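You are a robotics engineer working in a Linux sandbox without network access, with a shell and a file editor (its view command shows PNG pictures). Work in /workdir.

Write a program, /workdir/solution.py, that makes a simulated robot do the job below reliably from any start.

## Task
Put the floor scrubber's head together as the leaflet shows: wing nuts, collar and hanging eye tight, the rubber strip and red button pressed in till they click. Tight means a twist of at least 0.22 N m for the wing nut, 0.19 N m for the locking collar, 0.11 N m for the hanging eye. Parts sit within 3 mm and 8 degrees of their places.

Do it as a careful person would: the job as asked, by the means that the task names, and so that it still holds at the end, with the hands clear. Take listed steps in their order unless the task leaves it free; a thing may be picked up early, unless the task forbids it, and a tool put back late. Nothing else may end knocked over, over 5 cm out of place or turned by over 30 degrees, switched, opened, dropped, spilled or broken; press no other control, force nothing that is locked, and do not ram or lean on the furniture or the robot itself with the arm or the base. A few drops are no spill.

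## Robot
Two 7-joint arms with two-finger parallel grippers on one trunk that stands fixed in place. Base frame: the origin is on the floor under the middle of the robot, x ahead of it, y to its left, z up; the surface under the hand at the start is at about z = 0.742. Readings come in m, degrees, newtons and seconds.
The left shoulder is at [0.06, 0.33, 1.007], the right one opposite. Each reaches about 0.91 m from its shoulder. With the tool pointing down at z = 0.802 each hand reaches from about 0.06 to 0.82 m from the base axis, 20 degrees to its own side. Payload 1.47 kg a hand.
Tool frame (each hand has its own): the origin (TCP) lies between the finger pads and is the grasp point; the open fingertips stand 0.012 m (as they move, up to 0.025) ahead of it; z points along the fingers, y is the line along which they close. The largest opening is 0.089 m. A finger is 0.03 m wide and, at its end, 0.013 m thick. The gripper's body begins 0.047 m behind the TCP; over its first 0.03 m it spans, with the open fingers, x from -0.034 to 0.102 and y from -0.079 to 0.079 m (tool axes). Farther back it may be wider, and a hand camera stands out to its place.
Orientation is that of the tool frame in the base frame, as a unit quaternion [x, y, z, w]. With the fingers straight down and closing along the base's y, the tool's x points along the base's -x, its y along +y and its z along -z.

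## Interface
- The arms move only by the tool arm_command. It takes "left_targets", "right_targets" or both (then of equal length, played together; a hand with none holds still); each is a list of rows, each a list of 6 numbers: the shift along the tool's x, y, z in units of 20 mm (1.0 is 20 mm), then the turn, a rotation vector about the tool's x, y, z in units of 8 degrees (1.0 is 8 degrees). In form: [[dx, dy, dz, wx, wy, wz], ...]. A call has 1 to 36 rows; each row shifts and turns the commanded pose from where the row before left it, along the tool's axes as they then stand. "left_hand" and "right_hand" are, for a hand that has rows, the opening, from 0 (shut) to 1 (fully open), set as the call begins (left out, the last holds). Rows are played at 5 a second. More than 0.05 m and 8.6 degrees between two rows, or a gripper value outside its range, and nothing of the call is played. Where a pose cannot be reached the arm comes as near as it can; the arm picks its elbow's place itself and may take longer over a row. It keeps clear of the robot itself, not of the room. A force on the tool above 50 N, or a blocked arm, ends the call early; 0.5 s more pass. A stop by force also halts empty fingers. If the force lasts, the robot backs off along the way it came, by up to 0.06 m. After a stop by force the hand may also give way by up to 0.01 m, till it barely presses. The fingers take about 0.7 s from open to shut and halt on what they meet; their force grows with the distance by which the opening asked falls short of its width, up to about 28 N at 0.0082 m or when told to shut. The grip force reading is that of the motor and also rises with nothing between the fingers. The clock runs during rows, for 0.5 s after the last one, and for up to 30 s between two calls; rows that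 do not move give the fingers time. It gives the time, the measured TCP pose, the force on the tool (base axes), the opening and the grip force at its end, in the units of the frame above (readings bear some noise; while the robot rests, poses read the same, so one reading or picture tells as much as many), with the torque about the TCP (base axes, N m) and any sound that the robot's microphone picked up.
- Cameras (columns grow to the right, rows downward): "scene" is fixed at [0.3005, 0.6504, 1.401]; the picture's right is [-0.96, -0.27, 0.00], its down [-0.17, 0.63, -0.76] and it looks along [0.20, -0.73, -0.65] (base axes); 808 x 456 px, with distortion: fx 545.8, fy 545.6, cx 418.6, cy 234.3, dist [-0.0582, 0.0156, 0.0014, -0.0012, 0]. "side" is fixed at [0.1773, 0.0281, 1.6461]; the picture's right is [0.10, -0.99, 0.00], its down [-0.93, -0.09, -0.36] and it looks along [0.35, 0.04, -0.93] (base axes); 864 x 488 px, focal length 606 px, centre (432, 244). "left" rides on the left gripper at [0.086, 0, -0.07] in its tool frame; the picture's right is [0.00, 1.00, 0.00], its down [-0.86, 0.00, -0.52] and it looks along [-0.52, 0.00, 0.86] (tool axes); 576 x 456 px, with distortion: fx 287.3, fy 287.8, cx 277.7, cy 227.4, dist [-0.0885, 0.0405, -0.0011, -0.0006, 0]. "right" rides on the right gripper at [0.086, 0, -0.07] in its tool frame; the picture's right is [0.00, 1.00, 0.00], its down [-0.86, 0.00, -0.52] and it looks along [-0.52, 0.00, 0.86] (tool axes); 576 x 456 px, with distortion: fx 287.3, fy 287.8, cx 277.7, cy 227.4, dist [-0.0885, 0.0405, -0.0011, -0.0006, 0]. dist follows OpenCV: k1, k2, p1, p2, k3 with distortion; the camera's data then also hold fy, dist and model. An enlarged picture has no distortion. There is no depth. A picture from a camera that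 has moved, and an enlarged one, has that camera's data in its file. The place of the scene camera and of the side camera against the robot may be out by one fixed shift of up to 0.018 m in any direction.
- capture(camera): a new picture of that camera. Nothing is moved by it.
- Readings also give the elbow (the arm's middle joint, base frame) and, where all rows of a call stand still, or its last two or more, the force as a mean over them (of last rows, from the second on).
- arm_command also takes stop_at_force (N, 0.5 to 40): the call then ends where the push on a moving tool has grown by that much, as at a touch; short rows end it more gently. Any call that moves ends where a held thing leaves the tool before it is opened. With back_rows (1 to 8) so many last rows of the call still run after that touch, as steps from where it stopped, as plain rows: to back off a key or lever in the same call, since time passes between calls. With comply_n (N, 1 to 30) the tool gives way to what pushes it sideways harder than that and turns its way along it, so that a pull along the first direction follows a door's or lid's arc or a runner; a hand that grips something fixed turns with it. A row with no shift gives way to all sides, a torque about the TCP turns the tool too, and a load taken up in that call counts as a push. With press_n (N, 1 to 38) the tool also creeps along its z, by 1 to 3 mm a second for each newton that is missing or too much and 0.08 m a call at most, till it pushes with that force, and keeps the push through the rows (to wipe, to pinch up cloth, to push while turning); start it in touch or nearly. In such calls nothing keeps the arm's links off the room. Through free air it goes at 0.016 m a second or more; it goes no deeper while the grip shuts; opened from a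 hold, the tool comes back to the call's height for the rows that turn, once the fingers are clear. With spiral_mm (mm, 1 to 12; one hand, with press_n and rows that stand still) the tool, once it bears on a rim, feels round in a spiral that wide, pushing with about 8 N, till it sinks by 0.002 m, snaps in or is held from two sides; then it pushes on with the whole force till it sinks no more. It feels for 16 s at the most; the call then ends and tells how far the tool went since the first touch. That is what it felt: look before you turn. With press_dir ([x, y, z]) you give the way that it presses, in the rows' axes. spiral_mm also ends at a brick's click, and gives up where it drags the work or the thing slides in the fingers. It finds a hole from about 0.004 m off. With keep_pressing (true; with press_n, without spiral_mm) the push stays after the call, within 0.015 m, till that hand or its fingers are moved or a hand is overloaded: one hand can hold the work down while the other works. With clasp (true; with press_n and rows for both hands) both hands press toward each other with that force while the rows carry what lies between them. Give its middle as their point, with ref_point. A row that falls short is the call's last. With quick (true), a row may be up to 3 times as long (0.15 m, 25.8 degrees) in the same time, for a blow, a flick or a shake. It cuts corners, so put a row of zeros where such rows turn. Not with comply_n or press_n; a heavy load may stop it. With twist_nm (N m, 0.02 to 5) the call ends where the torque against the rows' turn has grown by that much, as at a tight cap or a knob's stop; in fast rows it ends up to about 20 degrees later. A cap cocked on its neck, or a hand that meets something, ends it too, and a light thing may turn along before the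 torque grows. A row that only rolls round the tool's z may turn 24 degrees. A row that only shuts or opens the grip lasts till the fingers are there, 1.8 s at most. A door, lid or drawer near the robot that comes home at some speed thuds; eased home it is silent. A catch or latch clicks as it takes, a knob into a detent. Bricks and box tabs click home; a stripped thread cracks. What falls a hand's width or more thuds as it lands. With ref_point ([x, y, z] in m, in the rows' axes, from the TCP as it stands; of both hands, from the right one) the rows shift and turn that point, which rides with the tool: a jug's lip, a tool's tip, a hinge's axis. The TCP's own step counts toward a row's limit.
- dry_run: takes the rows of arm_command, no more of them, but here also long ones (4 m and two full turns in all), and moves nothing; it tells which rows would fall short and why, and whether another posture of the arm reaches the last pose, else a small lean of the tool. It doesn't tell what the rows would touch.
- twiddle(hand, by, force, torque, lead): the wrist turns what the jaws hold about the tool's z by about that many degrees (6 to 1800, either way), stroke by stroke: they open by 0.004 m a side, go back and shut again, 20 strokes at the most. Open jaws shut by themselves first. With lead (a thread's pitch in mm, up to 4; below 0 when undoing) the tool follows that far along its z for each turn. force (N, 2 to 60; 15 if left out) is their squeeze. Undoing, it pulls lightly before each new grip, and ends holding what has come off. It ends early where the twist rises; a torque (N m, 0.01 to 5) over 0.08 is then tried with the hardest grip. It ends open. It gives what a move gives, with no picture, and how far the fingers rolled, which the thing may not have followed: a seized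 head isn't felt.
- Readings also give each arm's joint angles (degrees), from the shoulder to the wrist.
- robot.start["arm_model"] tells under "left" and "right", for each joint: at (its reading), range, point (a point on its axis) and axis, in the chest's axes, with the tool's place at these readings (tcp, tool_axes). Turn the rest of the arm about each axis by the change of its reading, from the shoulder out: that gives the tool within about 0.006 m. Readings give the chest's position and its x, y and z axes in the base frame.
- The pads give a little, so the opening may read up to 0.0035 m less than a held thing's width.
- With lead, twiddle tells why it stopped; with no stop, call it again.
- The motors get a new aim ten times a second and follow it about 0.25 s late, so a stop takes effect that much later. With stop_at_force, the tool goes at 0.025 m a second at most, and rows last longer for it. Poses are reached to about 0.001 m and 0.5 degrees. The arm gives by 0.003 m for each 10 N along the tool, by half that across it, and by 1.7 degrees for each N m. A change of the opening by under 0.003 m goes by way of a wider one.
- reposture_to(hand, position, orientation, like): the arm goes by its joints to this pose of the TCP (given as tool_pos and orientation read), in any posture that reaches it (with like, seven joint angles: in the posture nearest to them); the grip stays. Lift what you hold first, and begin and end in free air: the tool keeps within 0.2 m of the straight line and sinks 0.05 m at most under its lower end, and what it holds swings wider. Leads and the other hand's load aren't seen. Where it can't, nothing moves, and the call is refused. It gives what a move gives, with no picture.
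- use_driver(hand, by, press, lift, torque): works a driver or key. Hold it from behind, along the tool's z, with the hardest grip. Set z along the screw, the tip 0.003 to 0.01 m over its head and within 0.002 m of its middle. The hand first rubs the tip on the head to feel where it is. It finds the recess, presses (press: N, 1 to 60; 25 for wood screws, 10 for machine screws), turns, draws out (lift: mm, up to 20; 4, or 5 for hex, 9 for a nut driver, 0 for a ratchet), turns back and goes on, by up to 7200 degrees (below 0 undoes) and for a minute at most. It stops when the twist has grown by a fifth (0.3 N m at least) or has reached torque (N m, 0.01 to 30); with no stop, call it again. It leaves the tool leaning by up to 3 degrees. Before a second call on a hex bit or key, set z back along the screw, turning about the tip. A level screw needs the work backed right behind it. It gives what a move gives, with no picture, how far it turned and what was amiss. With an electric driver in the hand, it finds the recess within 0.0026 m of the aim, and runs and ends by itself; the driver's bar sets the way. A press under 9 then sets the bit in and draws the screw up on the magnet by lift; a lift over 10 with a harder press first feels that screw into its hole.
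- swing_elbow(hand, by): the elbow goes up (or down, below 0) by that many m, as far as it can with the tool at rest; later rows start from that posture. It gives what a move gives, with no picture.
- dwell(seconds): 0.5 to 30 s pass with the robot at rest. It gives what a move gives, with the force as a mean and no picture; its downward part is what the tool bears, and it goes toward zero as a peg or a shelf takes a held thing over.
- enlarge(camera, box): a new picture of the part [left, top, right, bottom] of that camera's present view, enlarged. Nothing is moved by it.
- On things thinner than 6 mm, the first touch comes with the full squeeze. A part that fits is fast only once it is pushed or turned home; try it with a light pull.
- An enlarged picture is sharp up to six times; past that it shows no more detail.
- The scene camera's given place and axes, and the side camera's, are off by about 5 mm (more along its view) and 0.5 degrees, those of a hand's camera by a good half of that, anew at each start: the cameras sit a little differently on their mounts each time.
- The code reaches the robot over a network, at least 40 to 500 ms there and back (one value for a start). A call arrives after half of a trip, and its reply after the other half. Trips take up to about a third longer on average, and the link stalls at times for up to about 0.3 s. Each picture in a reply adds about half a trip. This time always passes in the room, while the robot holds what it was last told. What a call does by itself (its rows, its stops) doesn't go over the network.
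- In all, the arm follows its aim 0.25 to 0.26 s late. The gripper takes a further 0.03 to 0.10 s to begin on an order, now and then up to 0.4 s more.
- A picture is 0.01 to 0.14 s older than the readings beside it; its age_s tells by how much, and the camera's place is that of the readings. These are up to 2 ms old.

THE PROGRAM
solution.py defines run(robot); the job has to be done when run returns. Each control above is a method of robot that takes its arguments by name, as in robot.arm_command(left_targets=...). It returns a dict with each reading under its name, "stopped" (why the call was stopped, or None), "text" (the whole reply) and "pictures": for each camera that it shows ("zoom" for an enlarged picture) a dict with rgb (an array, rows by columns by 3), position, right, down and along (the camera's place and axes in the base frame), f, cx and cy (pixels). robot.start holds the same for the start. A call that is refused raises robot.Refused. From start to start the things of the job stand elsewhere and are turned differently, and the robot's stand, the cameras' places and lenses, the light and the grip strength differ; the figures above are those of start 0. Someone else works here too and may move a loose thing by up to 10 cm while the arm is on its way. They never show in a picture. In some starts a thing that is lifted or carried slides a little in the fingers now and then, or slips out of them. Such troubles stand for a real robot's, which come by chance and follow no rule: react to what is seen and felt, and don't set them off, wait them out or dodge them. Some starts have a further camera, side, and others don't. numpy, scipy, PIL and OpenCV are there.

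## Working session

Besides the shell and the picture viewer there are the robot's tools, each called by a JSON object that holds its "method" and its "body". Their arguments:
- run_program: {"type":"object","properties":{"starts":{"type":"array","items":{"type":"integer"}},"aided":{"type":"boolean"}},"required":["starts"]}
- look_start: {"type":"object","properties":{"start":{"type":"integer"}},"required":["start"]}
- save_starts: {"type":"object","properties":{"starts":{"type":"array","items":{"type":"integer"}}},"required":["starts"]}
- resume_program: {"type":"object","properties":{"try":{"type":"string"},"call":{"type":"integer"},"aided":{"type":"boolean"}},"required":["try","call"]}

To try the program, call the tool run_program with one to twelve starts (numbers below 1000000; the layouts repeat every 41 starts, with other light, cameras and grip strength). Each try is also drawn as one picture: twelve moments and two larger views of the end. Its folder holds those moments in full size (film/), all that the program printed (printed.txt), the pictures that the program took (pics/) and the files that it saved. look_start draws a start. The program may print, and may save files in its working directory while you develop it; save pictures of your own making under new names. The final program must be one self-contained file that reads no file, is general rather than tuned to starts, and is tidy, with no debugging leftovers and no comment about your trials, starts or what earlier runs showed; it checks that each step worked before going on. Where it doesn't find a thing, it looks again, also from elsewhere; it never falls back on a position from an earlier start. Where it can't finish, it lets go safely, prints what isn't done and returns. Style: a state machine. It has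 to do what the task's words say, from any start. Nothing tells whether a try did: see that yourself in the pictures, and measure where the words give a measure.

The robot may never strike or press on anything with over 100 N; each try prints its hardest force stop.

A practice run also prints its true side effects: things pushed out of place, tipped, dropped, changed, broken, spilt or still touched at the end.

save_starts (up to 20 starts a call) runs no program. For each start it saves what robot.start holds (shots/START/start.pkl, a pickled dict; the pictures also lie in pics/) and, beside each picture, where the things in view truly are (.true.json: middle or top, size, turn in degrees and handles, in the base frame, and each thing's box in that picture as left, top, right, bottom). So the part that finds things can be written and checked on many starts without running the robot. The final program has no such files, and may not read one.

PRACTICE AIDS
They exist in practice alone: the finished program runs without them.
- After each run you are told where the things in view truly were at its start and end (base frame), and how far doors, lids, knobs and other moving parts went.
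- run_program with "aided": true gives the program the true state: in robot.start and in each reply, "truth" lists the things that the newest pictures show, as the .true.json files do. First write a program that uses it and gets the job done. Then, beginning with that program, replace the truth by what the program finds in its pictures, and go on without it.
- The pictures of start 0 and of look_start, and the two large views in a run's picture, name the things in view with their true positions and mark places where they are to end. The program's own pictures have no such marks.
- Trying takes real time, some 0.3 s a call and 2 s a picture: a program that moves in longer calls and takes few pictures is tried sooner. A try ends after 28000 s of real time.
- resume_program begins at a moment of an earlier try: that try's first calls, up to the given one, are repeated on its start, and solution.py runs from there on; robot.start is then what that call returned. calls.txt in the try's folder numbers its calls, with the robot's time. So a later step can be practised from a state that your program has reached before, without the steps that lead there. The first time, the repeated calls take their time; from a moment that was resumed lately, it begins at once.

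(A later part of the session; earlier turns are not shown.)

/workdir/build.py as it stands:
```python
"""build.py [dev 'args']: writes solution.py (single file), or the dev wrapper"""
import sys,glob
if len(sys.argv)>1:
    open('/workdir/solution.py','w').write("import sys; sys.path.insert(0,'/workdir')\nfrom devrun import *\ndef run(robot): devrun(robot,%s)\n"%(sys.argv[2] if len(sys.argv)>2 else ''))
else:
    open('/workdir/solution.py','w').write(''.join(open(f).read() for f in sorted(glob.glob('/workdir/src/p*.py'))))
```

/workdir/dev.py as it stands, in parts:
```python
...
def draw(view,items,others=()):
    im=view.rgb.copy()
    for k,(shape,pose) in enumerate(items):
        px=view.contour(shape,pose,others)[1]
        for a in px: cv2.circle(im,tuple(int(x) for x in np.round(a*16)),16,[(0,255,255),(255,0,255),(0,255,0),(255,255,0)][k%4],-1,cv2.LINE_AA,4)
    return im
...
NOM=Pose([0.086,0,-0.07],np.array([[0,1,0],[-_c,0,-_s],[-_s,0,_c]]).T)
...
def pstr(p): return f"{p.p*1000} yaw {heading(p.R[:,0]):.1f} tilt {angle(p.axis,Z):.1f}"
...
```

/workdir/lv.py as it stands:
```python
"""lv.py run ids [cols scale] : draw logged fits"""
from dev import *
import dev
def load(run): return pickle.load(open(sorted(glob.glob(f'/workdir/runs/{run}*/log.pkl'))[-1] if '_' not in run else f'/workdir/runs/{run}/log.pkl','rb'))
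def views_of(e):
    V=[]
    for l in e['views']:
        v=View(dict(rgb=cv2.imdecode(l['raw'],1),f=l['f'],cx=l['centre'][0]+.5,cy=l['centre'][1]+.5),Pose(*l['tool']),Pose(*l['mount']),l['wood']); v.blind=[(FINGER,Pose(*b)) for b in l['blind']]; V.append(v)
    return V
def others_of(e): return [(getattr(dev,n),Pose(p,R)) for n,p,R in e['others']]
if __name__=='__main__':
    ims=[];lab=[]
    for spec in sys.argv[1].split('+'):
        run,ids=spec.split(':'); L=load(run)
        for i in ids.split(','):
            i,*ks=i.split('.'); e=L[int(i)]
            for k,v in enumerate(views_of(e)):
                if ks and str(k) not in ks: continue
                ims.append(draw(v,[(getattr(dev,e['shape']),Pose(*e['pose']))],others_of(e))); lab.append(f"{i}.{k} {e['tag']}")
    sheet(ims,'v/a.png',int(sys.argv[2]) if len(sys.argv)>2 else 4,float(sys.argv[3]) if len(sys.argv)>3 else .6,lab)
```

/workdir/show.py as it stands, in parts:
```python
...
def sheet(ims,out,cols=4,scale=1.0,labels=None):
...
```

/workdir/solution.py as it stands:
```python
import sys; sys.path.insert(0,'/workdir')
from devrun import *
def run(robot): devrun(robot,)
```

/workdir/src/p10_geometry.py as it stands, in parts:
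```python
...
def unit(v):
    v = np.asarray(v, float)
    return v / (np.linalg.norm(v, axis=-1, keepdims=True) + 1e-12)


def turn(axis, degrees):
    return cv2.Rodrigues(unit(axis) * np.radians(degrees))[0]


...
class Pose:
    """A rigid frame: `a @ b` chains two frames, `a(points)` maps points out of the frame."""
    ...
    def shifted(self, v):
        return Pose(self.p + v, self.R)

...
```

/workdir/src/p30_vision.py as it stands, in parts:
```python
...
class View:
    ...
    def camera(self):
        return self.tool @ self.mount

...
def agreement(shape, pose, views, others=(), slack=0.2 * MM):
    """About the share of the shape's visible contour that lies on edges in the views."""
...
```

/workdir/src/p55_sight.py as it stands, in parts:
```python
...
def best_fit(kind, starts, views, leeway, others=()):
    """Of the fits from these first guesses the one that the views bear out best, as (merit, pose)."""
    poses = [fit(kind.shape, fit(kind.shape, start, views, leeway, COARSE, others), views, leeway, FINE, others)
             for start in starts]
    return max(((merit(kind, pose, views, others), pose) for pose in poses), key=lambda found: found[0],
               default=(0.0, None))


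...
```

```bash
cd /workdir; python q.py 028 | grep -v " j \[" | cut -c1-150; sed -n 100,112p /tmp/top.log
```

```text
== 028_start1
[329s c117] SCREW wing nut
    twists 9: [0.157, 0.333, 0.307, 0.443]
[609s c211] PLAN wing nut
    5 dry runs failed
[647s c242] SCREW wing nut
    twists 10: [0.21, 0.357, 0.337, 0.393]
[1004s c394] SCREW locking collar
    twists 5: [0.14, 0.11, 0.26, 0.337]
[1159s c441] CHECK locking collar
    >>> locking collar, check: the right hand fell short
[1162s c442] RECOVER locking collar
[1188s c460] PICK hanging eye
    hand #61 q0.60 d[0.5 0.38 0.89] r[-1.06 -0.37 0.07] err[ 0.76 0.24 -0.6 ] tt0
[1226s c486] SCREW hanging eye
    twists 4: [-0.117, 0.15, 0.18, 0.243]
[1398s c547] PLAN red button
    19 dry runs failed
[1422s c574] CARRY red button
    hand #75 q0.56 d[ 1.03 -0.16 -1.24] r[-1.52 0.67 -0.04] err[ 0.37 -0.76 0.94] tt1
[1443s c591] PRESS red button
    snap
[1497s c625] CARRY rubber strip
    >>> rubber strip, carry: the left hand has no clear way
[1498s c625] RECOVER rubber strip
[1569s c667] PICK rubber strip
    hand #86 q0.46 d[-0.51 -0.16 -0.26] r[1.45 2.52 0.2 ] err[ 0.08 -0.65 -2.42] tt2
[1585s c678] CARRY rubber strip
    >>> rubber strip, carry: the left hand has no clear way
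[1586s c678] RECOVER rubber strip
[1676s c735] CARRY rubber strip
    >>> rubber strip, carry: the left hand has no clear way
[1677s c735] RECOVER rubber strip
[1760s c785] PICK rubber strip
    left cost 8.2 w6.0 point in tool [-5. 0. 20.17] lean 0 picklean 4 spin 107 (180, 4) side 1
    hand #92 q0.41 d[ 0.93 -0.23 -4.8 ] r[1.95 3.15 0.19] err[0.11 0.61 2.44] tt0
[1777s c796] CARRY rubber strip
    >>> rubber strip, carry: the left hand has no clear way
[1778s c796] RECOVER rubber strip
[1855s c843] PICK rubber strip
    left cost 8.2 w6.0 point in tool [-5. 0. 22.17] lean 0 picklean 4 spin 107 (180, 4) side 1
    hand #95 q0.43 d[-0.47 -0.26 0.52] r[0.65 4.77 0.26] err[-0.36 -0.7 -4.13] tt3
[1872s c854] CARRY rubber strip
    >>> rubber strip, carry: the left hand has no clear way
[1873s c854] RECOVER rubber strip
[1922s c887] SORT rubber strip
    STRIP #96 q0.32 moved [-1.76 -3.65] -0.38
[1950s c901] PICK rubber strip
    left cost 8.5 w6.0 point in tool [ 5. 0. 20.17] lean 0 picklean 4 spin 107 (180, 4) side 1
[1966s c912] CARRY rubber strip
    >>> rubber strip, carry: the left hand has no clear way
[1967s c912] RECOVER rubber strip
[2044s c965] PICK rubber strip
    left cost 9.2 w6.0 point in tool [-5. 0. 20.17] lean 8 picklean 8 spin 107 (180, 4) side 1
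    hand #101 q0.18 d[ 0.1 -0.11 -0.02] r[-0.36 -2.49 -0.36] err[ 0.18 -0.29 1.01] tt1
[2060s c976] CARRY rubber strip
    hand #103 q0.37 d[ 1.89 0.09 -2.33] r[1.25 2.68 0.38] err[-0.39 -1.97 2.09] tt3
[2076s c983] INSERT_STRIP rubber strip
    snap
[2088s real 2104 sim 1666 c999] FINISH rubber strip
    >>> The scrubber head is put together.
== 028_start5
[298s c116] SCREW wing nut
    twists 9: [0.227, 0.253, 0.323, 0.4]
[531s c206] LOOK wing nut
    >>> wing nut, look: the left hand fell short
[533s c207] RECOVER wing nut
[572s c237] SCREW wing nut
    twists 8: [0.237, 0.273, 0.35, 0.437]
[784s c328] PLAN collet
    1 dry runs failed
[864s c384] SCREW locking collar
    twists 6: [0.233, 0.257, 0.003, 0.343]
[1067s c473] SCREW hanging eye
    >>> hanging eye, screw: the hand could not turn back
[1136s c496] RECOVER hanging eye
[1153s c510] SCREW hanging eye
    twists 4: [-0.143, 0.157, 0.2, 0.447]
[1287s c564] PICK red button
    right cost 17.6 w19.3 point in tool [ 9. -0. 22.5] lean 58 picklean 33 spin -31 (0, 0) side None
    hand #78 q0.64 d[ 0.19 -0.09 -2.35] r[-0.22 0.24 -0.22] err[ 1.56 -0.76 0.31] tt91
[1295s c571] SET_DOWN red button
[1313s c583] PICK red button
    right cost 9.5 w17.8 point in tool [-9. 0. 22.5] lean -8 picklean 55 spin -49 (270, 0) side 0
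    hand #80 q0.50 d[ 0.54 0.01 -1. ] r[-0.28 -4.8 2.25] err[-0.32 0.5 1.01] tt61
[1341s c609] PRESS red button
    snap
[1374s c631] PICK rubber strip
    hand #90 q0.50 d[ 0.74 0.02 -2.29] r[ 0.31 -0.74 -0.06] err[-0.45 -0.16 2.07] tt0
[1386s c642] CARRY rubber strip
    hand #92 q0.39 d[ 0.02 -0.01 0.05] r[-0.09 0.01 -0.03] err[ 0.14 -0.35 2.31] tt1
[1396s c649] INSERT_STRIP rubber strip
    snap
[1412s c657] CHECK rubber strip
    BLOCK #93 q0.44 moved [3.24 0.54] -0.04
[1168s real 1420 sim 1139 c665] FINISH rubber strip
    >>> The scrubber head is put together.
== 028_start21
[276s c96] CARRY wing nut
    !! left arm_command stopped in row 8 (left hand): the held thing left the tool; the commanded pose is now the measured one []
    >>> wing nut, carry: the part slipped out of the fingers
[278s c97] RECOVER wing nut
[323s c124] SORT wing nut
    STRIP #19 q0.32 moved [ 0.44 -2.25] -0.04
[362s c124] LOOK wing nut
    part #20 q0.01 [699.94 362.48 744.39] yaw 76.3 tilt 15.6 err[-36.53 -84.35 -0.22] tt0
    >>> wing nut, look: it is not where it was seen
[392s c130] RECOVER wing nut
[438s c160] SORT wing nut
    wing nut [557.05 331.56 751.83] yaw 135.5 tilt 105.5 err[-171.36 -110.74 -4.78] tt0
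[470s c160] LOOK wing nut
    part #22 q0.24 [563. 341.15 753.73] yaw 47.9 tilt 108.4 err[-165.71 -114.63 -3.35] tt0
    >>> wing nut, look: it is not where it was seen
[489s c165] RECOVER wing nut
[621s c231] SCREW wing nut
    twists 9: [0.257, 0.29, 0.293, 0.367]
[859s c326] PLAN wing nut
    8 dry runs failed
[901s c360] SCREW wing nut
    >>> wing nut, screw: the hand could not turn back
[936s c376] RECOVER wing nut
[957s c389] SCREW wing nut
    >>> wing nut, screw: the hand could not turn back
[994s c403] RECOVER wing nut
[1017s c418] SCREW wing nut
    >>> wing nut, screw: the hand could not turn back
[1071s c438] RECOVER wing nut
[1091s c453] SCREW wing nut
    >>> wing nut, screw: the hand could not turn back
[1128s c470] RECOVER wing nut
[1151s c488] SCREW wing nut
    >>> wing nut, screw: the hand could not turn back
[1186s c502] RECOVER wing nut
[1205s c517] SCREW wing nut
    !! right arm_command stopped in row 9 (right hand): the held thing left the tool; the commanded pose is now the measured one []
    twists 14: [0.207, 0.247, 0.29, 0.393]
[1458s c665] SCREW locking collar
    twists 4: [-0.167, 0.137, 0.18, 0.34]
[1604s c726] PICK hanging eye
    left cost 23.6 w25.5 point in tool [-12.5 0. 22.37] lean -42 picklean 57 spin 39 (180, 0) side 0
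[1637s c753] SCREW hanging eye
    >>> hanging eye, screw: the hand could not turn back
[1711s c777] RECOVER hanging eye
[1726s c789] SCREW hanging eye
    twists 4: [-0.133, 0.14, 0.19, 0.41]
[1882s c867] PRESS red button
    snap
[1915s c888] MAKE_ROOM rubber strip
[1951s c911] PICK rubber strip
    hand #124 q0.39 d[ 0.51 -0.16 -4.19] r[-0.18 0.92 0.04] err[-0.01 0.4 3.03] tt2
[1966s c922] CARRY rubber strip
    hand #126 q0.36 d[ 0.03 -0.03 0.33] r[ 0.82 -0.55 -0.01] err[-0.28 -0.45 2.7 ] tt2
[1981s c929] INSERT_STRIP rubber strip
    snap
[1842s real 2012 sim 1546 c945] FINISH rubber strip
    >>> The scrubber head is put together.
== 028_start26
[227s c68] CARRY socket plate
    BLOCK #12 q0.21 moved [2.42 0.32] 0.04
    >>> socket plate, carry: the block is not where it was
[235s c72] RECOVER socket plate
[283s c104] SORT socket plate
    STRIP #13 q0.23 moved [0.64 2.25] -0.63
[376s c112] PICK socket plate
    hand #15 q0.40 d[ 0.24 -0.24 1.67] r[1.34 0.06 0.47] err[ 0.75 0.74 -0.88] tt0
[392s c121] CARRY socket plate
    BLOCK #16 q0.23 moved [0.24 1.74] 0.25
    >>> socket plate, carry: the block is not where it was
[399s c125] RECOVER socket plate
[440s c156] SORT socket plate
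    STRIP #17 q0.25 moved [-2.2 2.27] 0.09
[499s c164] PLAN socket plate
    1 dry runs failed
[502s c167] PICK socket plate
    hand #19 q0.40 d[-1.75 0.07 1.99] r[-0.71 1.1 -0.68] err[-1.31 1.57 -3.6 ] tt0
[514s c176] CARRY socket plate
    hand #21 q0.39 d[-0.01 -0.01 0.01] r[-0.06 0.09 -0.14] err[-1.12 0.73 -2.78] tt1
[525s c182] INSERT socket plate
    BLOCK #22 q0.50 moved [-3.13 -1.39] -0.66
    hand #23 q0.36 d[ 1. 0.02 -0.32] r[ 0.76 -7.58 1.03] err[-0.55 1.05 -3.07] tt9
    hand #24 q0.37 d[ 0.64 -0.06 -0.26] r[ 0.49 -4.11 1. ] err[-0.89 0.72 -2.55] tt6
    3 touches
[574s c210] LOOK wing nut
    part #28 q0.09 [617.93 284.69 751.99] yaw -48.8 tilt 105.5 err[-20.15 25.51 -4.62] tt0
    >>> wing nut, look: it is not where it was seen
[584s c214] RECOVER wing nut
[623s c245] SORT wing nut
    STRIP #29 q0.31 moved [-1.03 0.54] 0.05
    hanging eye [ 491.16 -128. 749.05] yaw 24.8 tilt 0.0 err[0.16 1. 4.12] tt0
    red button [ 625.29 -152.63 748.62] yaw -3.1 tilt 10.6 err[-0.89 -0.2 4.46] tt0
[679s c252] PICK wing nut
    left cost 11.2 w2.8 point in tool [ 9. 0. 19.97] lean 16 picklean 16 spin -24 (0, 0) side 0
    >>> wing nut, pick: the fingers met something on the way down
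[684s c256] RECOVER wing nut
[698s c264] PICK wing nut
    left cost 11.2 w2.8 point in tool [ 5. 0. 20.97] lean 24 picklean 24 spin -24 (0, 0) side 0
    >>> wing nut, pick: the fingers met something on the way down
[702s c268] RECOVER wing nut
[715s c276] PICK wing nut
    left cost 11.1 w2.8 point in tool [ 0. 0. 21.97] lean 0 picklean 0 spin -23 (0, 0) side 0
    hand #33 q0.41 d[ 1.65 -0.54 -2.26] r[-1.77 2.57 -0.57] err[ 2.19 -0.86 2.57] tt1
[724s c283] CARRY wing nut
    hand #35 q0.42 d[ 0.38 -0.14 1.22] r[ 0.44 0.89 -0.6 ] err[ 1.14 -2.37 2.36] tt3
[733s c288] INSERT wing nut
    hand #37 q0.40 d[-0.03 -0.05 -0.01] r[ 0.4 -0.27 -0.04] err[ 0.45 -2.9 2.56] tt4
    hand #38 q0.41 d[-0. -0.02 -0.01] r[ 0.21 0.13 -0.04] err[ 0.87 -2.19 2.65] tt3
    hand #39 q0.41 d[ 0.01 -0.01 -0. ] r[ 0.09 -0.04 -0.03] err[ 1.2 -2.87 2.56] tt4
    hand #41 q0.42 d[-0.01 0. -0.02] r[ 0.07 0.06 -0.02] err[ 0.84 -2.69 2.67] tt3
    hand #42 q0.42 d[-4.34 -0.22 5.59] r[-0.1 -3.1 1.6] err[ 1.2 2.63 -2.97] tt3
    6 touches
[779s c326] SCREW wing nut
    >>> wing nut, screw: the hand could not turn back
[942s c374] RECOVER wing nut
[960s c386] SCREW wing nut
    twists 9: [0.26, 0.15, 0.303, 0.42]
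[1104s c474] SCREW wing nut
    >>> wing nut, screw: the fingers did not close on it as expected
[1139s c490] RECOVER wing nut
[1162s c505] SCREW wing nut
    twists 6: [0.187, 0.223, 0.33, 0.363]
[1369s c591] PLAN collet
    1 dry runs failed
[1408s c623] PICK locking collar
    hand #81 q0.35 d[-3.7 -0.21 3.23] r[-2.5 -1.33 1.42] err[-0.38 -3.04 -2.78] tt0
[1417s c630] CARRY locking collar
    hand #83 q0.34 d[ 0.01 -0.02 0.04] r[-0.04 0.11 0.01] err[-3.02 1.56 -3.69] tt3
[1440s c647] SCREW locking collar
    twists 7: [0.217, 0.28, 0.02, 0.323]
[1594s c712] LOOK hanging eye
    part #92 q0.64 [ 491.33 -128.19 743.11] yaw 24.3 tilt 0.0 err[ 0.33 0.81 -1.82] tt0
[1601s c717] PICK hanging eye
    hand #93 q0.42 d[-3.37 -0.44 3.35] r[2.72 2.09 1.69] err[-0.43 3.96 -4.48] tt0
[1609s c724] CARRY hanging eye
    hand #95 q0.51 d[ 2.56 -0.57 -3.97] r[ 0.93 -1.86 -2.61] err[ 0.5 1.76 -1.58] tt4
[1621s c733] CHECK hanging eye
    seated #98 q0.59 [ 0.04 0.43 -6.01] yaw 91.0 tilt 0.9 err[ 0.53 0.34 -1.94] tt0
[1633s c743] SCREW hanging eye
    twists 5: [0.127, 0.167, 0.167, 0.467]
[1785s c795] CHECK hanging eye
    seated #103 q0.55 [ -1.76 0.52 -12.02] yaw 90.3 tilt 0.8 err[ 0.14 0.79 -2.95] tt0
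[1838s c834] PRESS red button
    snap
[1854s c846] LOOK rubber strip
    part #114 q0.32 [660.61 140.88 744.45] yaw 89.5 tilt 0.0 err[0.61 0.88 0.45] tt0
[1874s c856] PICK rubber strip
    >>> rubber strip, pick: it has been moved
[1882s c862] RECOVER rubber strip
[1918s c890] SORT rubber strip
    STRIP #115 q0.27 moved [1.06 2.61] 0.11
[1919s c890] LOOK rubber strip
    part #116 q0.28 [661.57 140.41 742.26] yaw 89.7 tilt 0.0 err[ 1.57 0.41 -1.74] tt0
[1942s c901] PICK rubber strip
    >>> rubber strip, pick: it has been moved
[1948s c905] RECOVER rubber strip
[1982s c930] SORT rubber strip
    STRIP #117 q0.22 moved [-0.97 1.59] 0.61
[2004s c941] PICK rubber strip
    >>> rubber strip, pick: it has been moved
[2010s c945] RECOVER rubber strip
[2047s c977] SORT rubber strip
    STRIP #119 q0.30 moved [-0.84 0.71] 0.04
[2048s c977] LOOK rubber strip
    part #120 q0.25 [661.14 140.54 741.86] yaw 89.7 tilt 0.0 err[ 1.14 0.54 -2.14] tt0
    >>> rubber strip, look: it is not where it was seen
[2066s c987] RECOVER rubber strip
[2100s c1014] SORT rubber strip
    STRIP #121 q0.23 moved [-2.74 1.51] -0.53
[2122s c1027] PICK rubber strip
    >>> rubber strip, pick: it has been moved
[2127s c1031] RECOVER rubber strip
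[2160s c1058] SORT rubber strip
    STRIP #123 q0.29 moved [-1.63 0.19] -0.08
[2161s c1058] LOOK rubber strip
    part #124 q0.24 [660.34 141.08 744.73] yaw 89.7 tilt 0.0 err[0.34 1.08 0.73] tt0
    >>> rubber strip, look: it is not where it was seen
[2181s c1068] RECOVER rubber strip
[2220s c1099] SORT rubber strip
    STRIP #125 q0.30 moved [-0.48 0.81] 0.07
[2221s c1099] LOOK rubber strip
    part #126 q0.24 [661.15 140.35 742.16] yaw 89.6 tilt 0.0 err[ 1.15 0.35 -1.84] tt0
    >>> rubber strip, look: it is not where it was seen
[2240s c1108] RECOVER rubber strip
[2274s c1133] SORT rubber strip
    STRIP #127 q0.29 moved [-0.36 1.1 ] 0.53
    rubber strip NOT FOUND
[2275s c1133] LOOK rubber strip
    >>> rubber strip, look: it was not seen
[2275s c1133] RECOVER rubber strip
[2316s c1162] SORT rubber strip
    rubber strip NOT FOUND
[2317s c1162] LOOK rubber strip
    >>> rubber strip, look: it was not seen
[2317s c1162] RECOVER rubber strip
[2362s c1194] SORT rubber strip
    STRIP #129 q0.23 moved [-0.63 0.76] 0.12
    rubber strip NOT FOUND
[2363s c1194] LOOK rubber strip
    >>> rubber strip, look: it was not seen
[2181s real 2363 sim 1739 c1194] FINISH rubber strip
    >>> Not done: rubber strip

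  PID USER      PR  NI    VIRT    RES    SHR S  %CPU  %MEM     TIME+ COMMAND
 4565 agent     20   0  875928 454976  60336 R 104.1  11.1   1:36.39 python3.13
 4578 agent     20   0  862128 441256  60452 R  94.2  10.8   1:29.16 python3.13
 4442 root      20   0       0      0      0 I   5.0   0.0   0:01.27 kdamond.0
    1 root      10 -10   67476  15088   9260 S   0.0   0.4   0:20.55 process_a+
    2 root      20   0       0      0      0 S   0.0   0.0   0:00.01 kthreadd
    3 root      20   0       0      0      0 S   0.0   0.0   0:00.00 pool_work+
    4 root       0 -20       0      0      0 I   0.0   0.0   0:00.00 kworker/R+
%Cpu(s):  0.0 us, 50.0 sy,  0.0 ni, 50.0 id,  0.0 wa,  0.0 hi,  0.0 si,  0.0 st 
MiB Mem :   3987.3 total,   1946.5 free,   1887.7 used,    374.5 buff/cache     
MiB Swap:      0.0 total,      0.0 free,      0.0 used.   2099.6 avail Mem 
```

```bash
cd /workdir; for s in 1 5 21 26; do grep -B3 "turn back\|fell short" runs/028_start$s/printed.txt | cut -c1-170; done; grep -B12 -A3 "screw: the fingers did not" runs/028_start26/printed.txt | cut -c1-150;  grep -B3 -A18 "right hand): the held thing" runs/028_start21/printed.txt | cut -c1-150
```

```text
[941s real 1159 sim 944 c441] CHECK locking collar
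      left j [-48.2  54.7  59.9 108.6   9.2  34.5 -95.7] p [630.7 165.2 827.4] aimgap 1.0 F [-0.2 -0.5  0.3]
      right j [  1.4  10.3 -24.8  93.5   4.6  76.8  -2.8] p [ 554.2 -518.1 1040.3] aimgap 4.3 F [-0.4  0.3  0.2]
locking collar, check: the right hand fell short
[377s real 531 sim 363 c206] LOOK wing nut
      left j [-11.   11.2 -10.7  90.6   2.   78.3  -1.3] p [ 561.3  517.5 1044.6] aimgap 3.8 F [-0.1  0.2 -0.7]
      right j [-16.5  11.3  -5.1  91.2   1.3  77.7  -0.9] p [ 560.2 -520.4 1039.3] aimgap 0.6 F [ 1.   0.2 -0.2]
wing nut, look: the left hand fell short
--
      left j [ 21.1  25.8   1.9 106.   -0.4  48.1  85.2] p [574.7 112.5 831.5] aimgap 3.3 F [-0.4  0.4  0.8]
      right j [ -32.1   45.6   44.8  110.    33.2   38.4 -116.5] p [ 591.  -121.4  793.1] aimgap 0.8 F [-0.4  1.8  0.4]
      widths [58.0, 4.8, 4.8, 4.9, 4.8]
hanging eye, screw: the hand could not turn back
      left j [ -25.5   56.6   26.    76.7   31.8   62.8 -117.2] p [698.2 255.8 793.3] aimgap 0.4 F [-0.2  1.   0. ]
      right j [ 20.5  63.8  28.3  47.3 -27.6  64.7 -75.5] p [686.6  71.4 833.5] aimgap 2.9 F [ 0.3 -0.6 -0.7]
      widths [58.0, 11.6]
wing nut, screw: the hand could not turn back
--
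      left j [ -36.9   63.6   44.7   77.3   11.7   58.9 -106.9] p [697.9 255.1 793.6] aimgap 0.1 F [-0.2  0.5 -0.5]
      right j [ 20.1  63.7  29.   48.2 -28.5  64.4 -74.9] p [684.9  71.9 831.5] aimgap 4.0 F [0.3 0.3 0.1]
      widths [57.9, 11.9]
wing nut, screw: the hand could not turn back
--
      left j [-38.3  62.6  49.6  80.2  -3.2  55.2 -96. ] p [698.4 255.8 793.7] aimgap 0.5 F [ 0.1  0.4 -0.1]
      right j [ 20.2  64.4  30.1  46.8 -29.4  65.2 -74.8] p [685.3  74.5 832.7] aimgap 3.1 F [-0.3 -0.4 -0.6]
      widths [58.0, 12.3, 12.8, 12.3]
wing nut, screw: the hand could not turn back
--
      left j [-38.3  62.7  49.9  80.1  -3.9  55.2 -95.5] p [698.4 254.6 794. ] aimgap 0.6 F [ 0.1 -0.9  0.4]
      right j [ 16.3  66.1  39.3  47.8 -39.2  66.5 -71.3] p [686.3  70.7 830.7] aimgap 2.8 F [0.2 0.4 0.3]
      widths [58.3, 12.6, 12.3]
wing nut, screw: the hand could not turn back
--
      left j [ -42.1   69.    53.8   76.4   -0.2   59.5 -101. ] p [698.8 262.7 795.4] aimgap 0.2 F [-0.8  1.   0.2]
      right j [ 22.5  62.6  22.9  48.8 -21.9  62.8 -77.3] p [684.5  73.3 829.2] aimgap 3.9 F [ 0.2 -0.6 -1.1]
      widths [58.1, 8.0]
wing nut, screw: the hand could not turn back
--
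      left j [ 7.9 41.2 -1.6 81.   1.  57.9 84.7] p [695.  255.4 829.3] aimgap 3.0 F [0.  0.  0.5]
      right j [  -5.1   60.9   35.1   76.6   30.2   39.3 -100.2] p [694.2  10.9 793.1] aimgap 0.2 F [-1.3 -0.9  0.9]
      widths [57.7, 4.7, 4.8, 4.6, 4.6]
hanging eye, screw: the hand could not turn back
      left j [ 11.8  25.3   8.  106.6  -3.7  48.7  67.7] p [582.8 148.3 833. ] aimgap 3.0 F [-0.1  0.8  0.1]
      right j [  -7.6   43.6   31.9  100.2   30.6   37.  -103.9] p [606.  -29.5 793.3] aimgap 0.5 F [-0.8 -0.1 -0.2]
      widths [58.1, 12.0, 11.7, 12.0, 11.8, 11.5, 11.7, 11.6, 11.4, 11.4, 11.6, 11.6, 11.5]
wing nut, screw: the hand could not turn back
[906s real 1094 sim 695 c466] CHECK wing nut
      BLOCK #60 q0.76 moved [-0.27  0.26] -0.00
      BLOCK #61 q0.80 moved [0.08 0.11] -0.05
      seated #62 q0.55 [ 0.01  0.02 11.19] yaw 165.8 tilt 0.3 err[ 0.09 -0.29 -0.06] tt0
[914s real 1104 sim 701 c474] SCREW wing nut
      BLOCK #63 q0.59 moved [ 0.58 -0.29] -0.14
      feel 4 free off [ 0.2  -0.11  0.3 ] F [0.  0.6 0.5] 
      BLOCK #64 q0.78 moved [-0.29  1.  ] -0.15
      feel 4 free off [-0.86 -0.73 -2.  ] F [ 0.  -0.5  0.5] 
      left j [ -19.4   33.8   17.3  112.    55.2   52.5 -132.5] p [588.1 214.3 794.5] aimgap 0.3 F [ 2.2 -0.8  0.5]
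      right j [  6.4  49.8  42.3  76.5 -34.2  66.2 -17.4] p [594.9  33.9 842.5] aimgap 4.2 F [-1.9  0.2  4.5]
      widths [58.1, 12.1, 3.2]
wing nut, screw: the fingers did not close on it as expected
[951s real 1139 sim 734 c490] RECOVER wing nut
[957s real 1145 sim 740 c494] CHOOSE wing nut
[957s real 1145 sim 740 c494] CHECK wing nut
      feel 4 free off [ 0.24 -1.13 -0.3 ] F [-0.7  0.   0.1] 
      BLOCK #69 q0.61 moved [0.35 0.26] 0.01
      feel 4 free off [-0.38  0.36 -0.58] F [ 0.1 -1.  -0.3] 
      !! right arm_command stopped in row 9 (right hand): the held thing left the tool; the commanded pose is now the measured one []
      twist -0.050 spin -84 w 3.6 F [1.  1.5 1.7]
      twist 0.050 spin -89 w 3.9 F [2.2 2.5 2.2]
      twist 0.013 spin -94 w 3.9 F [1.8 1.5 2.3]
      twist 0.003 spin 86 w 12.2 F [0.3 0.8 0.8]
      twist 0.033 spin 81 w 12.2 F [ 0.  -0.5  1.2]
      twist 0.023 spin 76 w 12.2 F [-0.4  0.5  0.6]
      !! right arm_command stopped in row 15 (right hand): the torque grew by the amount asked; the commanded pose is now the measured one []
      twist -0.047 spin -24 w 11.9 F [ 0.1  0.6 -0.4]
      twist 0.057 spin -29 w 11.9 F [ 0.9  1.6 -0.6]
      twist 0.063 spin -34 w 11.9 F [0.1 1.3 0.2]
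      twist 0.130 spin -39 w 11.9 F [-0.2  0.9 -0.4]
      twist 0.207 spin -44 w 12.2 F [-0.2  1.1  0.3]
      twist 0.247 spin -48 w 12.2 F [-0.2  2.3  0.6]
      twist 0.290 spin -53 w 12.2 F [-1.7  2.3  2. ]
      twist 0.393 spin -58 w 12.3 F [-1.2  3.3  1.1]
      widths [58.0, 12.3, 11.9, 12.2, 12.2, 12.8, 12.1, 12.9, 13.1]
[1197s real 1362 sim 984 c593] CHECK wing nut
      reposture_to left [-41.   52.3  59.9] [-29.5  43.8  34.5]
```

```bash
cd /workdir; sed -n 1,24p runs/028_start26/printed.txt | cut -c1-150; python lv.py 028_start26:3,7.0.2.4,12,114,33,81,93 5 .5
```

```text
      reposture_to left [ 38.9 -16.8 -14.9] [ 43.3 -17.2 -18.7]
      reposture_to right [ 86.4 -20.9 -51.3] [ 51.1 -12.9 -22.8]
[3s real 1 sim 1 c2] SURVEY socket plate
      reposture_to right [ 12.8  13.3 -38.4] [-18.1  11.1  -3. ]
      reposture_to left [ 24.3  16.6 -53.2] [-18.1  10.8  -3.3]
[44s real 63 sim 32 c32] CALIBRATE socket plate
      BLOCK #0 q0.32 moved [-0.03  2.36] -0.31
      BLOCK #1 q0.27 moved [-1.05 -0.53] -0.49
      BLOCK #2 q0.31 moved [-4.62 -0.18] 0.03
      mount d[ 0.6  -2.01 -5.59] r[0.16 0.12 0.09] [0.46, 0.69, 0.56, 0.38, 0.78, 0.55] 3
      reposture_to right [ -2.5  11.4 -20.5] [-18.2  10.8  -2.8]
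      BLOCK #4 q0.38 moved [ 0.5  -1.86] 0.24
      BLOCK #5 q0.30 moved [3.12 0.82] 0.22
      BLOCK #6 q0.43 moved [-0.29  1.25] 0.11
      mount d[-2.62  1.65 -1.18] r[-0.14  0.79  0.43] [0.5, 0.31, 0.3, 0.3, 0.54, 0.25] 7
      BOARD #8 q0.27 moved [-0.11  2.42] -0.35
[99s real 105 sim 60 c52] SORT socket plate
      STRIP #9 q0.35 moved [-0.2  -0.25] -0.07
      socket plate [513.47 186.19 745.71] yaw 93.4 tilt 0.0 err[1.47 0.19 1.51] tt0
      wing nut [600.6  256.27 743.3 ] yaw 151.0 tilt 0.0 err[-0.4  -1.73 -0.95] tt0
      wing nut [ 617.22 -104.7   742.79] yaw 118.1 tilt 0.0 err[ 0.22  0.3  -1.46] tt0
      collet [482.55  70.18 742.86] yaw -1.3 tilt 0.0 err[ 0.55  1.18 -1.79] tt0
      locking collar [539.   306.18 767.83] yaw -3.9 tilt 180.0 err[ 2.   -2.82  1.83] tt0
      hanging eye [ 490.84 -128.09  748.04] yaw 23.5 tilt 0.0 err[-0.16  0.91  3.11] tt0
```

View /workdir/v/a.png

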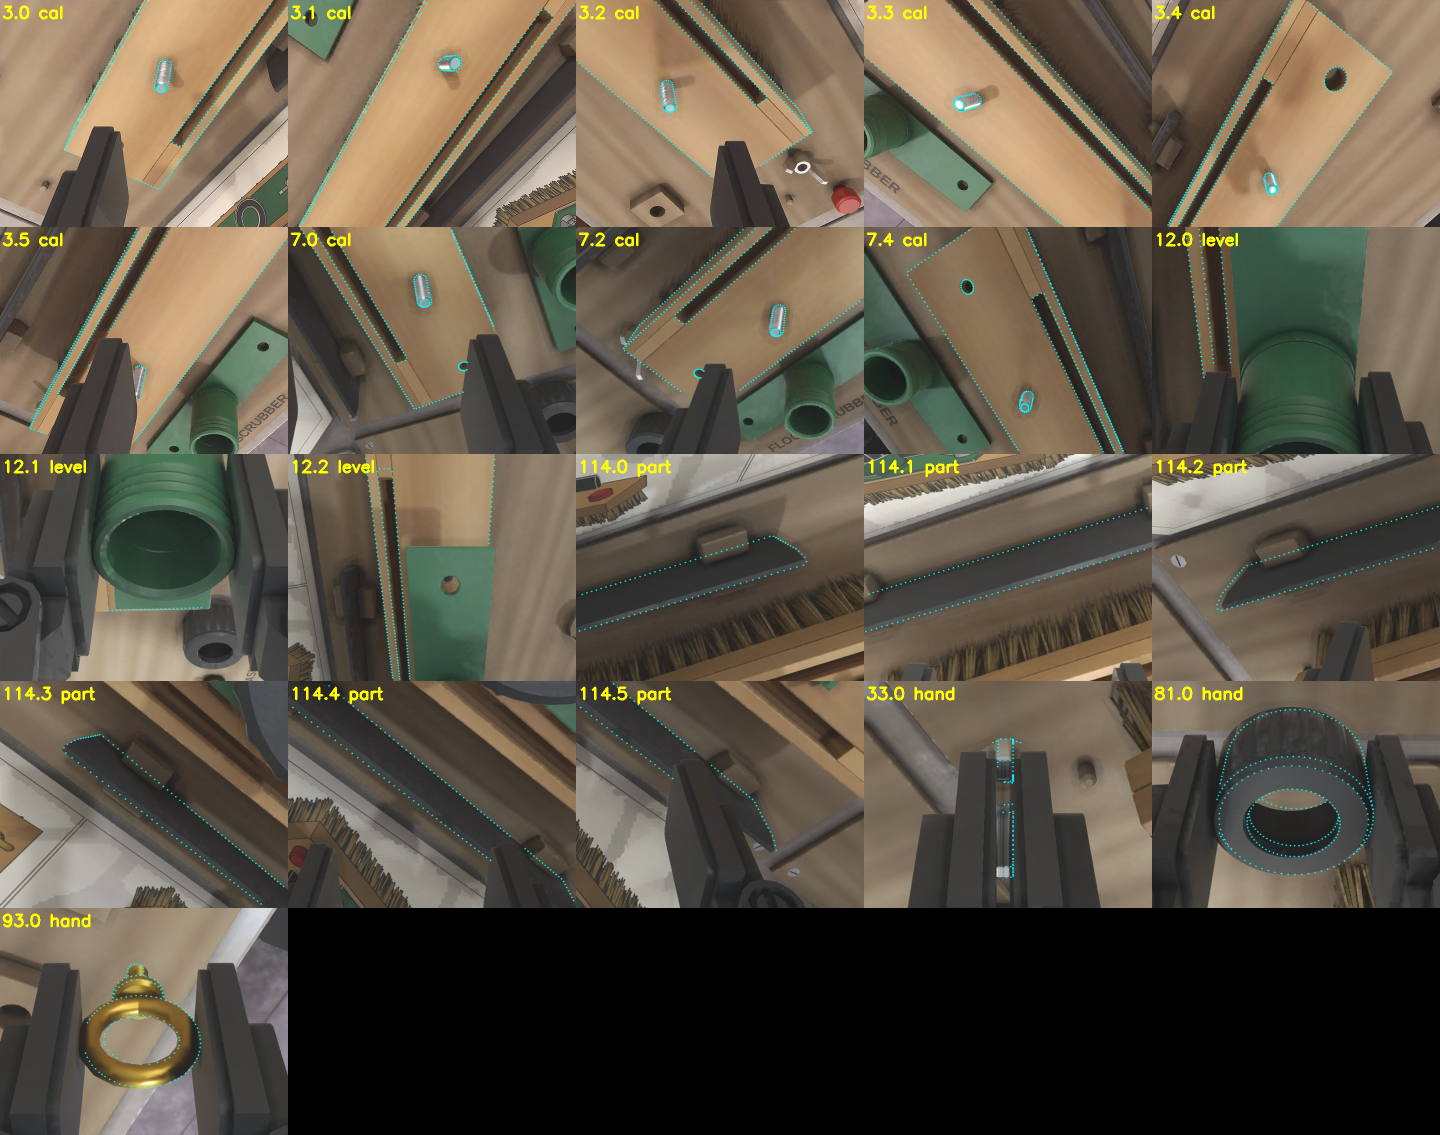

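```bash
cd /workdir; mkdir -p shots; cat > t.py <<'EOF'
from lv import *
import json
for run,s,ids in(('028_start26',26,(7,)),):
    L=load(run); S=pickle.load(open(f'shots/{s}/start.pkl','rb')); ims=[]
    for i in ids:
        arm=Arm(None,'left',dict(S)); V=views_of(L[i])
        for v in V: v.mount=arm.mount
        for k in range(3):
            pair=V[2*k:2*k+2]; level=Pose(*L[i-3+k]['pose'])
            for dz in(-5,0,5):
                q,p=best_fit(BLOCK_KIND,[level.shifted(dz*MM*unit(level.p-pair[0].camera.p))],pair,ASKEW); print(k,dz,'%.2f'%q,pstr(p),[round(agreement(BLOCK,p,[v]),2) for v in pair],'in tool axes',pair[0].tool.R.T@(p.p-[.5987,.0904,.796])*1000)
            print(pstr(pair[0].tool))
EOF
python t.py; ls runs/028_start26/pics | sed -n '55,80p' | tr '\n' ' '; sed -n 40,54p runs/028_start26/calls.txt | tr '\n' ';'
```

```text
0 -5 0.43 [597.66  88.13 794.62] yaw -85.4 tilt 0.9 [0.57, 0.28] in tool axes [2.48 0.13 1.4 ]
0 0 0.43 [597.66  88.14 794.61] yaw -85.4 tilt 0.9 [0.57, 0.28] in tool axes [2.48 0.13 1.4 ]
0 5 0.43 [597.66  88.14 794.61] yaw -85.4 tilt 0.9 [0.57, 0.28] in tool axes [2.47 0.13 1.41]
[600.1 130.4 896.4] yaw -111.6 tilt 179.6
1 -5 0.62 [599.43  89.32 793.12] yaw -85.3 tilt 0.4 [0.57, 0.55] in tool axes [1.23 0.43 2.88]
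1 0 0.62 [599.43  89.32 793.12] yaw -85.3 tilt 0.4 [0.57, 0.55] in tool axes [1.23 0.43 2.88]
1 5 0.62 [599.43  89.32 793.12] yaw -85.3 tilt 0.4 [0.57, 0.55] in tool axes [1.23 0.43 2.88]
[586.  126.7 896.8] yaw -36.4 tilt 179.8
2 -5 0.46 [600.18  90.91 794.33] yaw -85.4 tilt 1.1 [0.52, 0.22] in tool axes [1.03 1.19 1.66]
2 0 0.45 [600.18  90.91 794.33] yaw -85.4 tilt 1.1 [0.52, 0.22] in tool axes [1.03 1.19 1.66]
2 5 0.45 [600.18  90.91 794.33] yaw -85.4 tilt 1.1 [0.52, 0.22] in tool axes [1.03 1.19 1.66]
[591.6 108.6 897. ] yaw 68.2 tilt 179.8
042_zoom.json 042_zoom.png 044_zoom.json 044_zoom.png 045_zoom.json 045_zoom.png 048_zoom.json 048_zoom.png 049_zoom.json 049_zoom.png 055_zoom.json 055_zoom.png 056_zoom.json 056_zoom.png 058_zoom.json 058_zoom.png 059_zoom.json 059_zoom.png 062_zoom.json 062_zoom.png 063_zoom.json 063_zoom.png 066_zoom.json 066_zoom.png 067_zoom.json 067_zoom.png 40 75.1 s enlarge;41 75.3 s enlarge;42 81.5 s arm_command;43 82.8 s reposture_to;44 88.2 s arm_command;45 88.4 s enlarge;46 88.5 s enlarge;47 92.9 s arm_command;48 93.1 s enlarge;49 93.3 s enlarge;50 98.9 s arm_command;51 99.0 s enlarge;52 99.2 s enlarge;53 131.5 s arm_command;54 131.6 s enlarge;
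```

```bash
cd /workdir; cat > t.py <<'EOF'
from lv import *
import json
run='028_start26'
L=load(run); S=pickle.load(open(f'shots/26/start.pkl','rb'))
arm=Arm(None,'left',dict(S)); V=views_of(L[7]); 
fs=sorted(glob.glob(f'runs/{run}/pics/*_zoom.json'))
J=[(f,json.load(open(f))) for f in fs[:60]]
print(J[0][1])
for v in V:
    f,j=min(J,key=lambda fj:np.linalg.norm(fj[1]['position']-v.camera.p)*100+abs(fj[1]['cx']-v.centre[0])+abs(fj[1]['cy']-v.centre[1]))
    c=Pose(j['position'],Rotation.from_matrix(np.transpose([j['right'],j['down'],j['along']])).as_matrix()); d=NOM.inv@v.tool.inv@c
    print(f[-14:],d.p*1000,Rotation.from_matrix(d.R).as_rotvec(degrees=True),j.get('age_s'))
    v.mount=arm.mount
d=NOM.inv@arm.mount; print(d.p*1000,Rotation.from_matrix(d.R).as_rotvec(degrees=True))
ims=[]
for k in range(3):
    pair=V[2*k:2*k+2]; level=Pose(*L[4+k]['pose'])
    q,p=best_fit(BLOCK_KIND,[level],pair,ASKEW)
    ims+=[draw(v,[(BLOCK,p)]) for v in pair]
    for v in pair:
        best=max(((agreement(BLOCK,p,[v]),p) for p in [fit(BLOCK,fit(BLOCK,Pose(np.array([.5987,.0904,.796])+np.array(o)*MM,turn(Z,-85.4)),[v],(6,6,4,.2,.2,1),COARSE),[v],(6,6,4,.2,.2,1),FINE) for o in itertools.product((-3,0,3),(-3,0,3),(-4,0,4))]),key=lambda x:x[0])
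        print(k,'%.2f'%best[0],pstr(best[1]),v.tool.R.T@(best[1].p-[.5987,.0904,.796])*1000)
sheet(ims,'v/a.png',3,.8,list('012345'))
EOF
python t.py
```

```text
{'position': [0.4729, 0.1807, 1.1604], 'right': [-0.4561, 0.8899, 0.0008], 'down': [0.7622, 0.3902, 0.5165], 'along': [0.4593, 0.2362, -0.8562], 'f': 731.1, 'cx': 582.2, 'cy': 603.3, 'age_s': 0.033}
/055_zoom.json [ 0.5   0.34 -0.36] [-0.08 -0.03  0.01] 0.03
/056_zoom.json [ 0.5   0.34 -0.36] [-0.09 -0.03  0.01] 0.019
/058_zoom.json [-0.1   0.47 -0.08] [ 0.   -0.1   0.03] 0.047
/059_zoom.json [-0.1   0.42  0.01] [ 0.   -0.1   0.03] 0.046
/062_zoom.json [-0.67 -0.44 -0.36] [0.08 0.04 0.02] 0.03
/063_zoom.json [-0.67 -0.44 -0.36] [0.08 0.04 0.02] 0.029
[ 0.6  -0.32 -0.43] [-0.06  0.07 -0.  ]
0 0.59 [597.99  88.48 793.87] yaw -85.3 tilt 0.2 [ 2.03 -0.05  2.15]
0 0.49 [597.66  89.38 794.4 ] yaw -85.2 tilt 0.3 [1.32 0.59 1.61]
1 0.59 [599.33  89.6  793.02] yaw -85.3 tilt 0.1 [0.98 0.26 2.98]
1 0.61 [599.41  89.13 792.81] yaw -85.3 tilt 0.2 [1.33 0.59 3.19]
2 0.53 [600.14  90.98 794.81] yaw -85.3 tilt 0.4 [1.07 1.13 1.18]
2 0.43 [599.81  92.26 794.07] yaw -85.3 tilt 0.3 [2.15 0.35 1.92]
```

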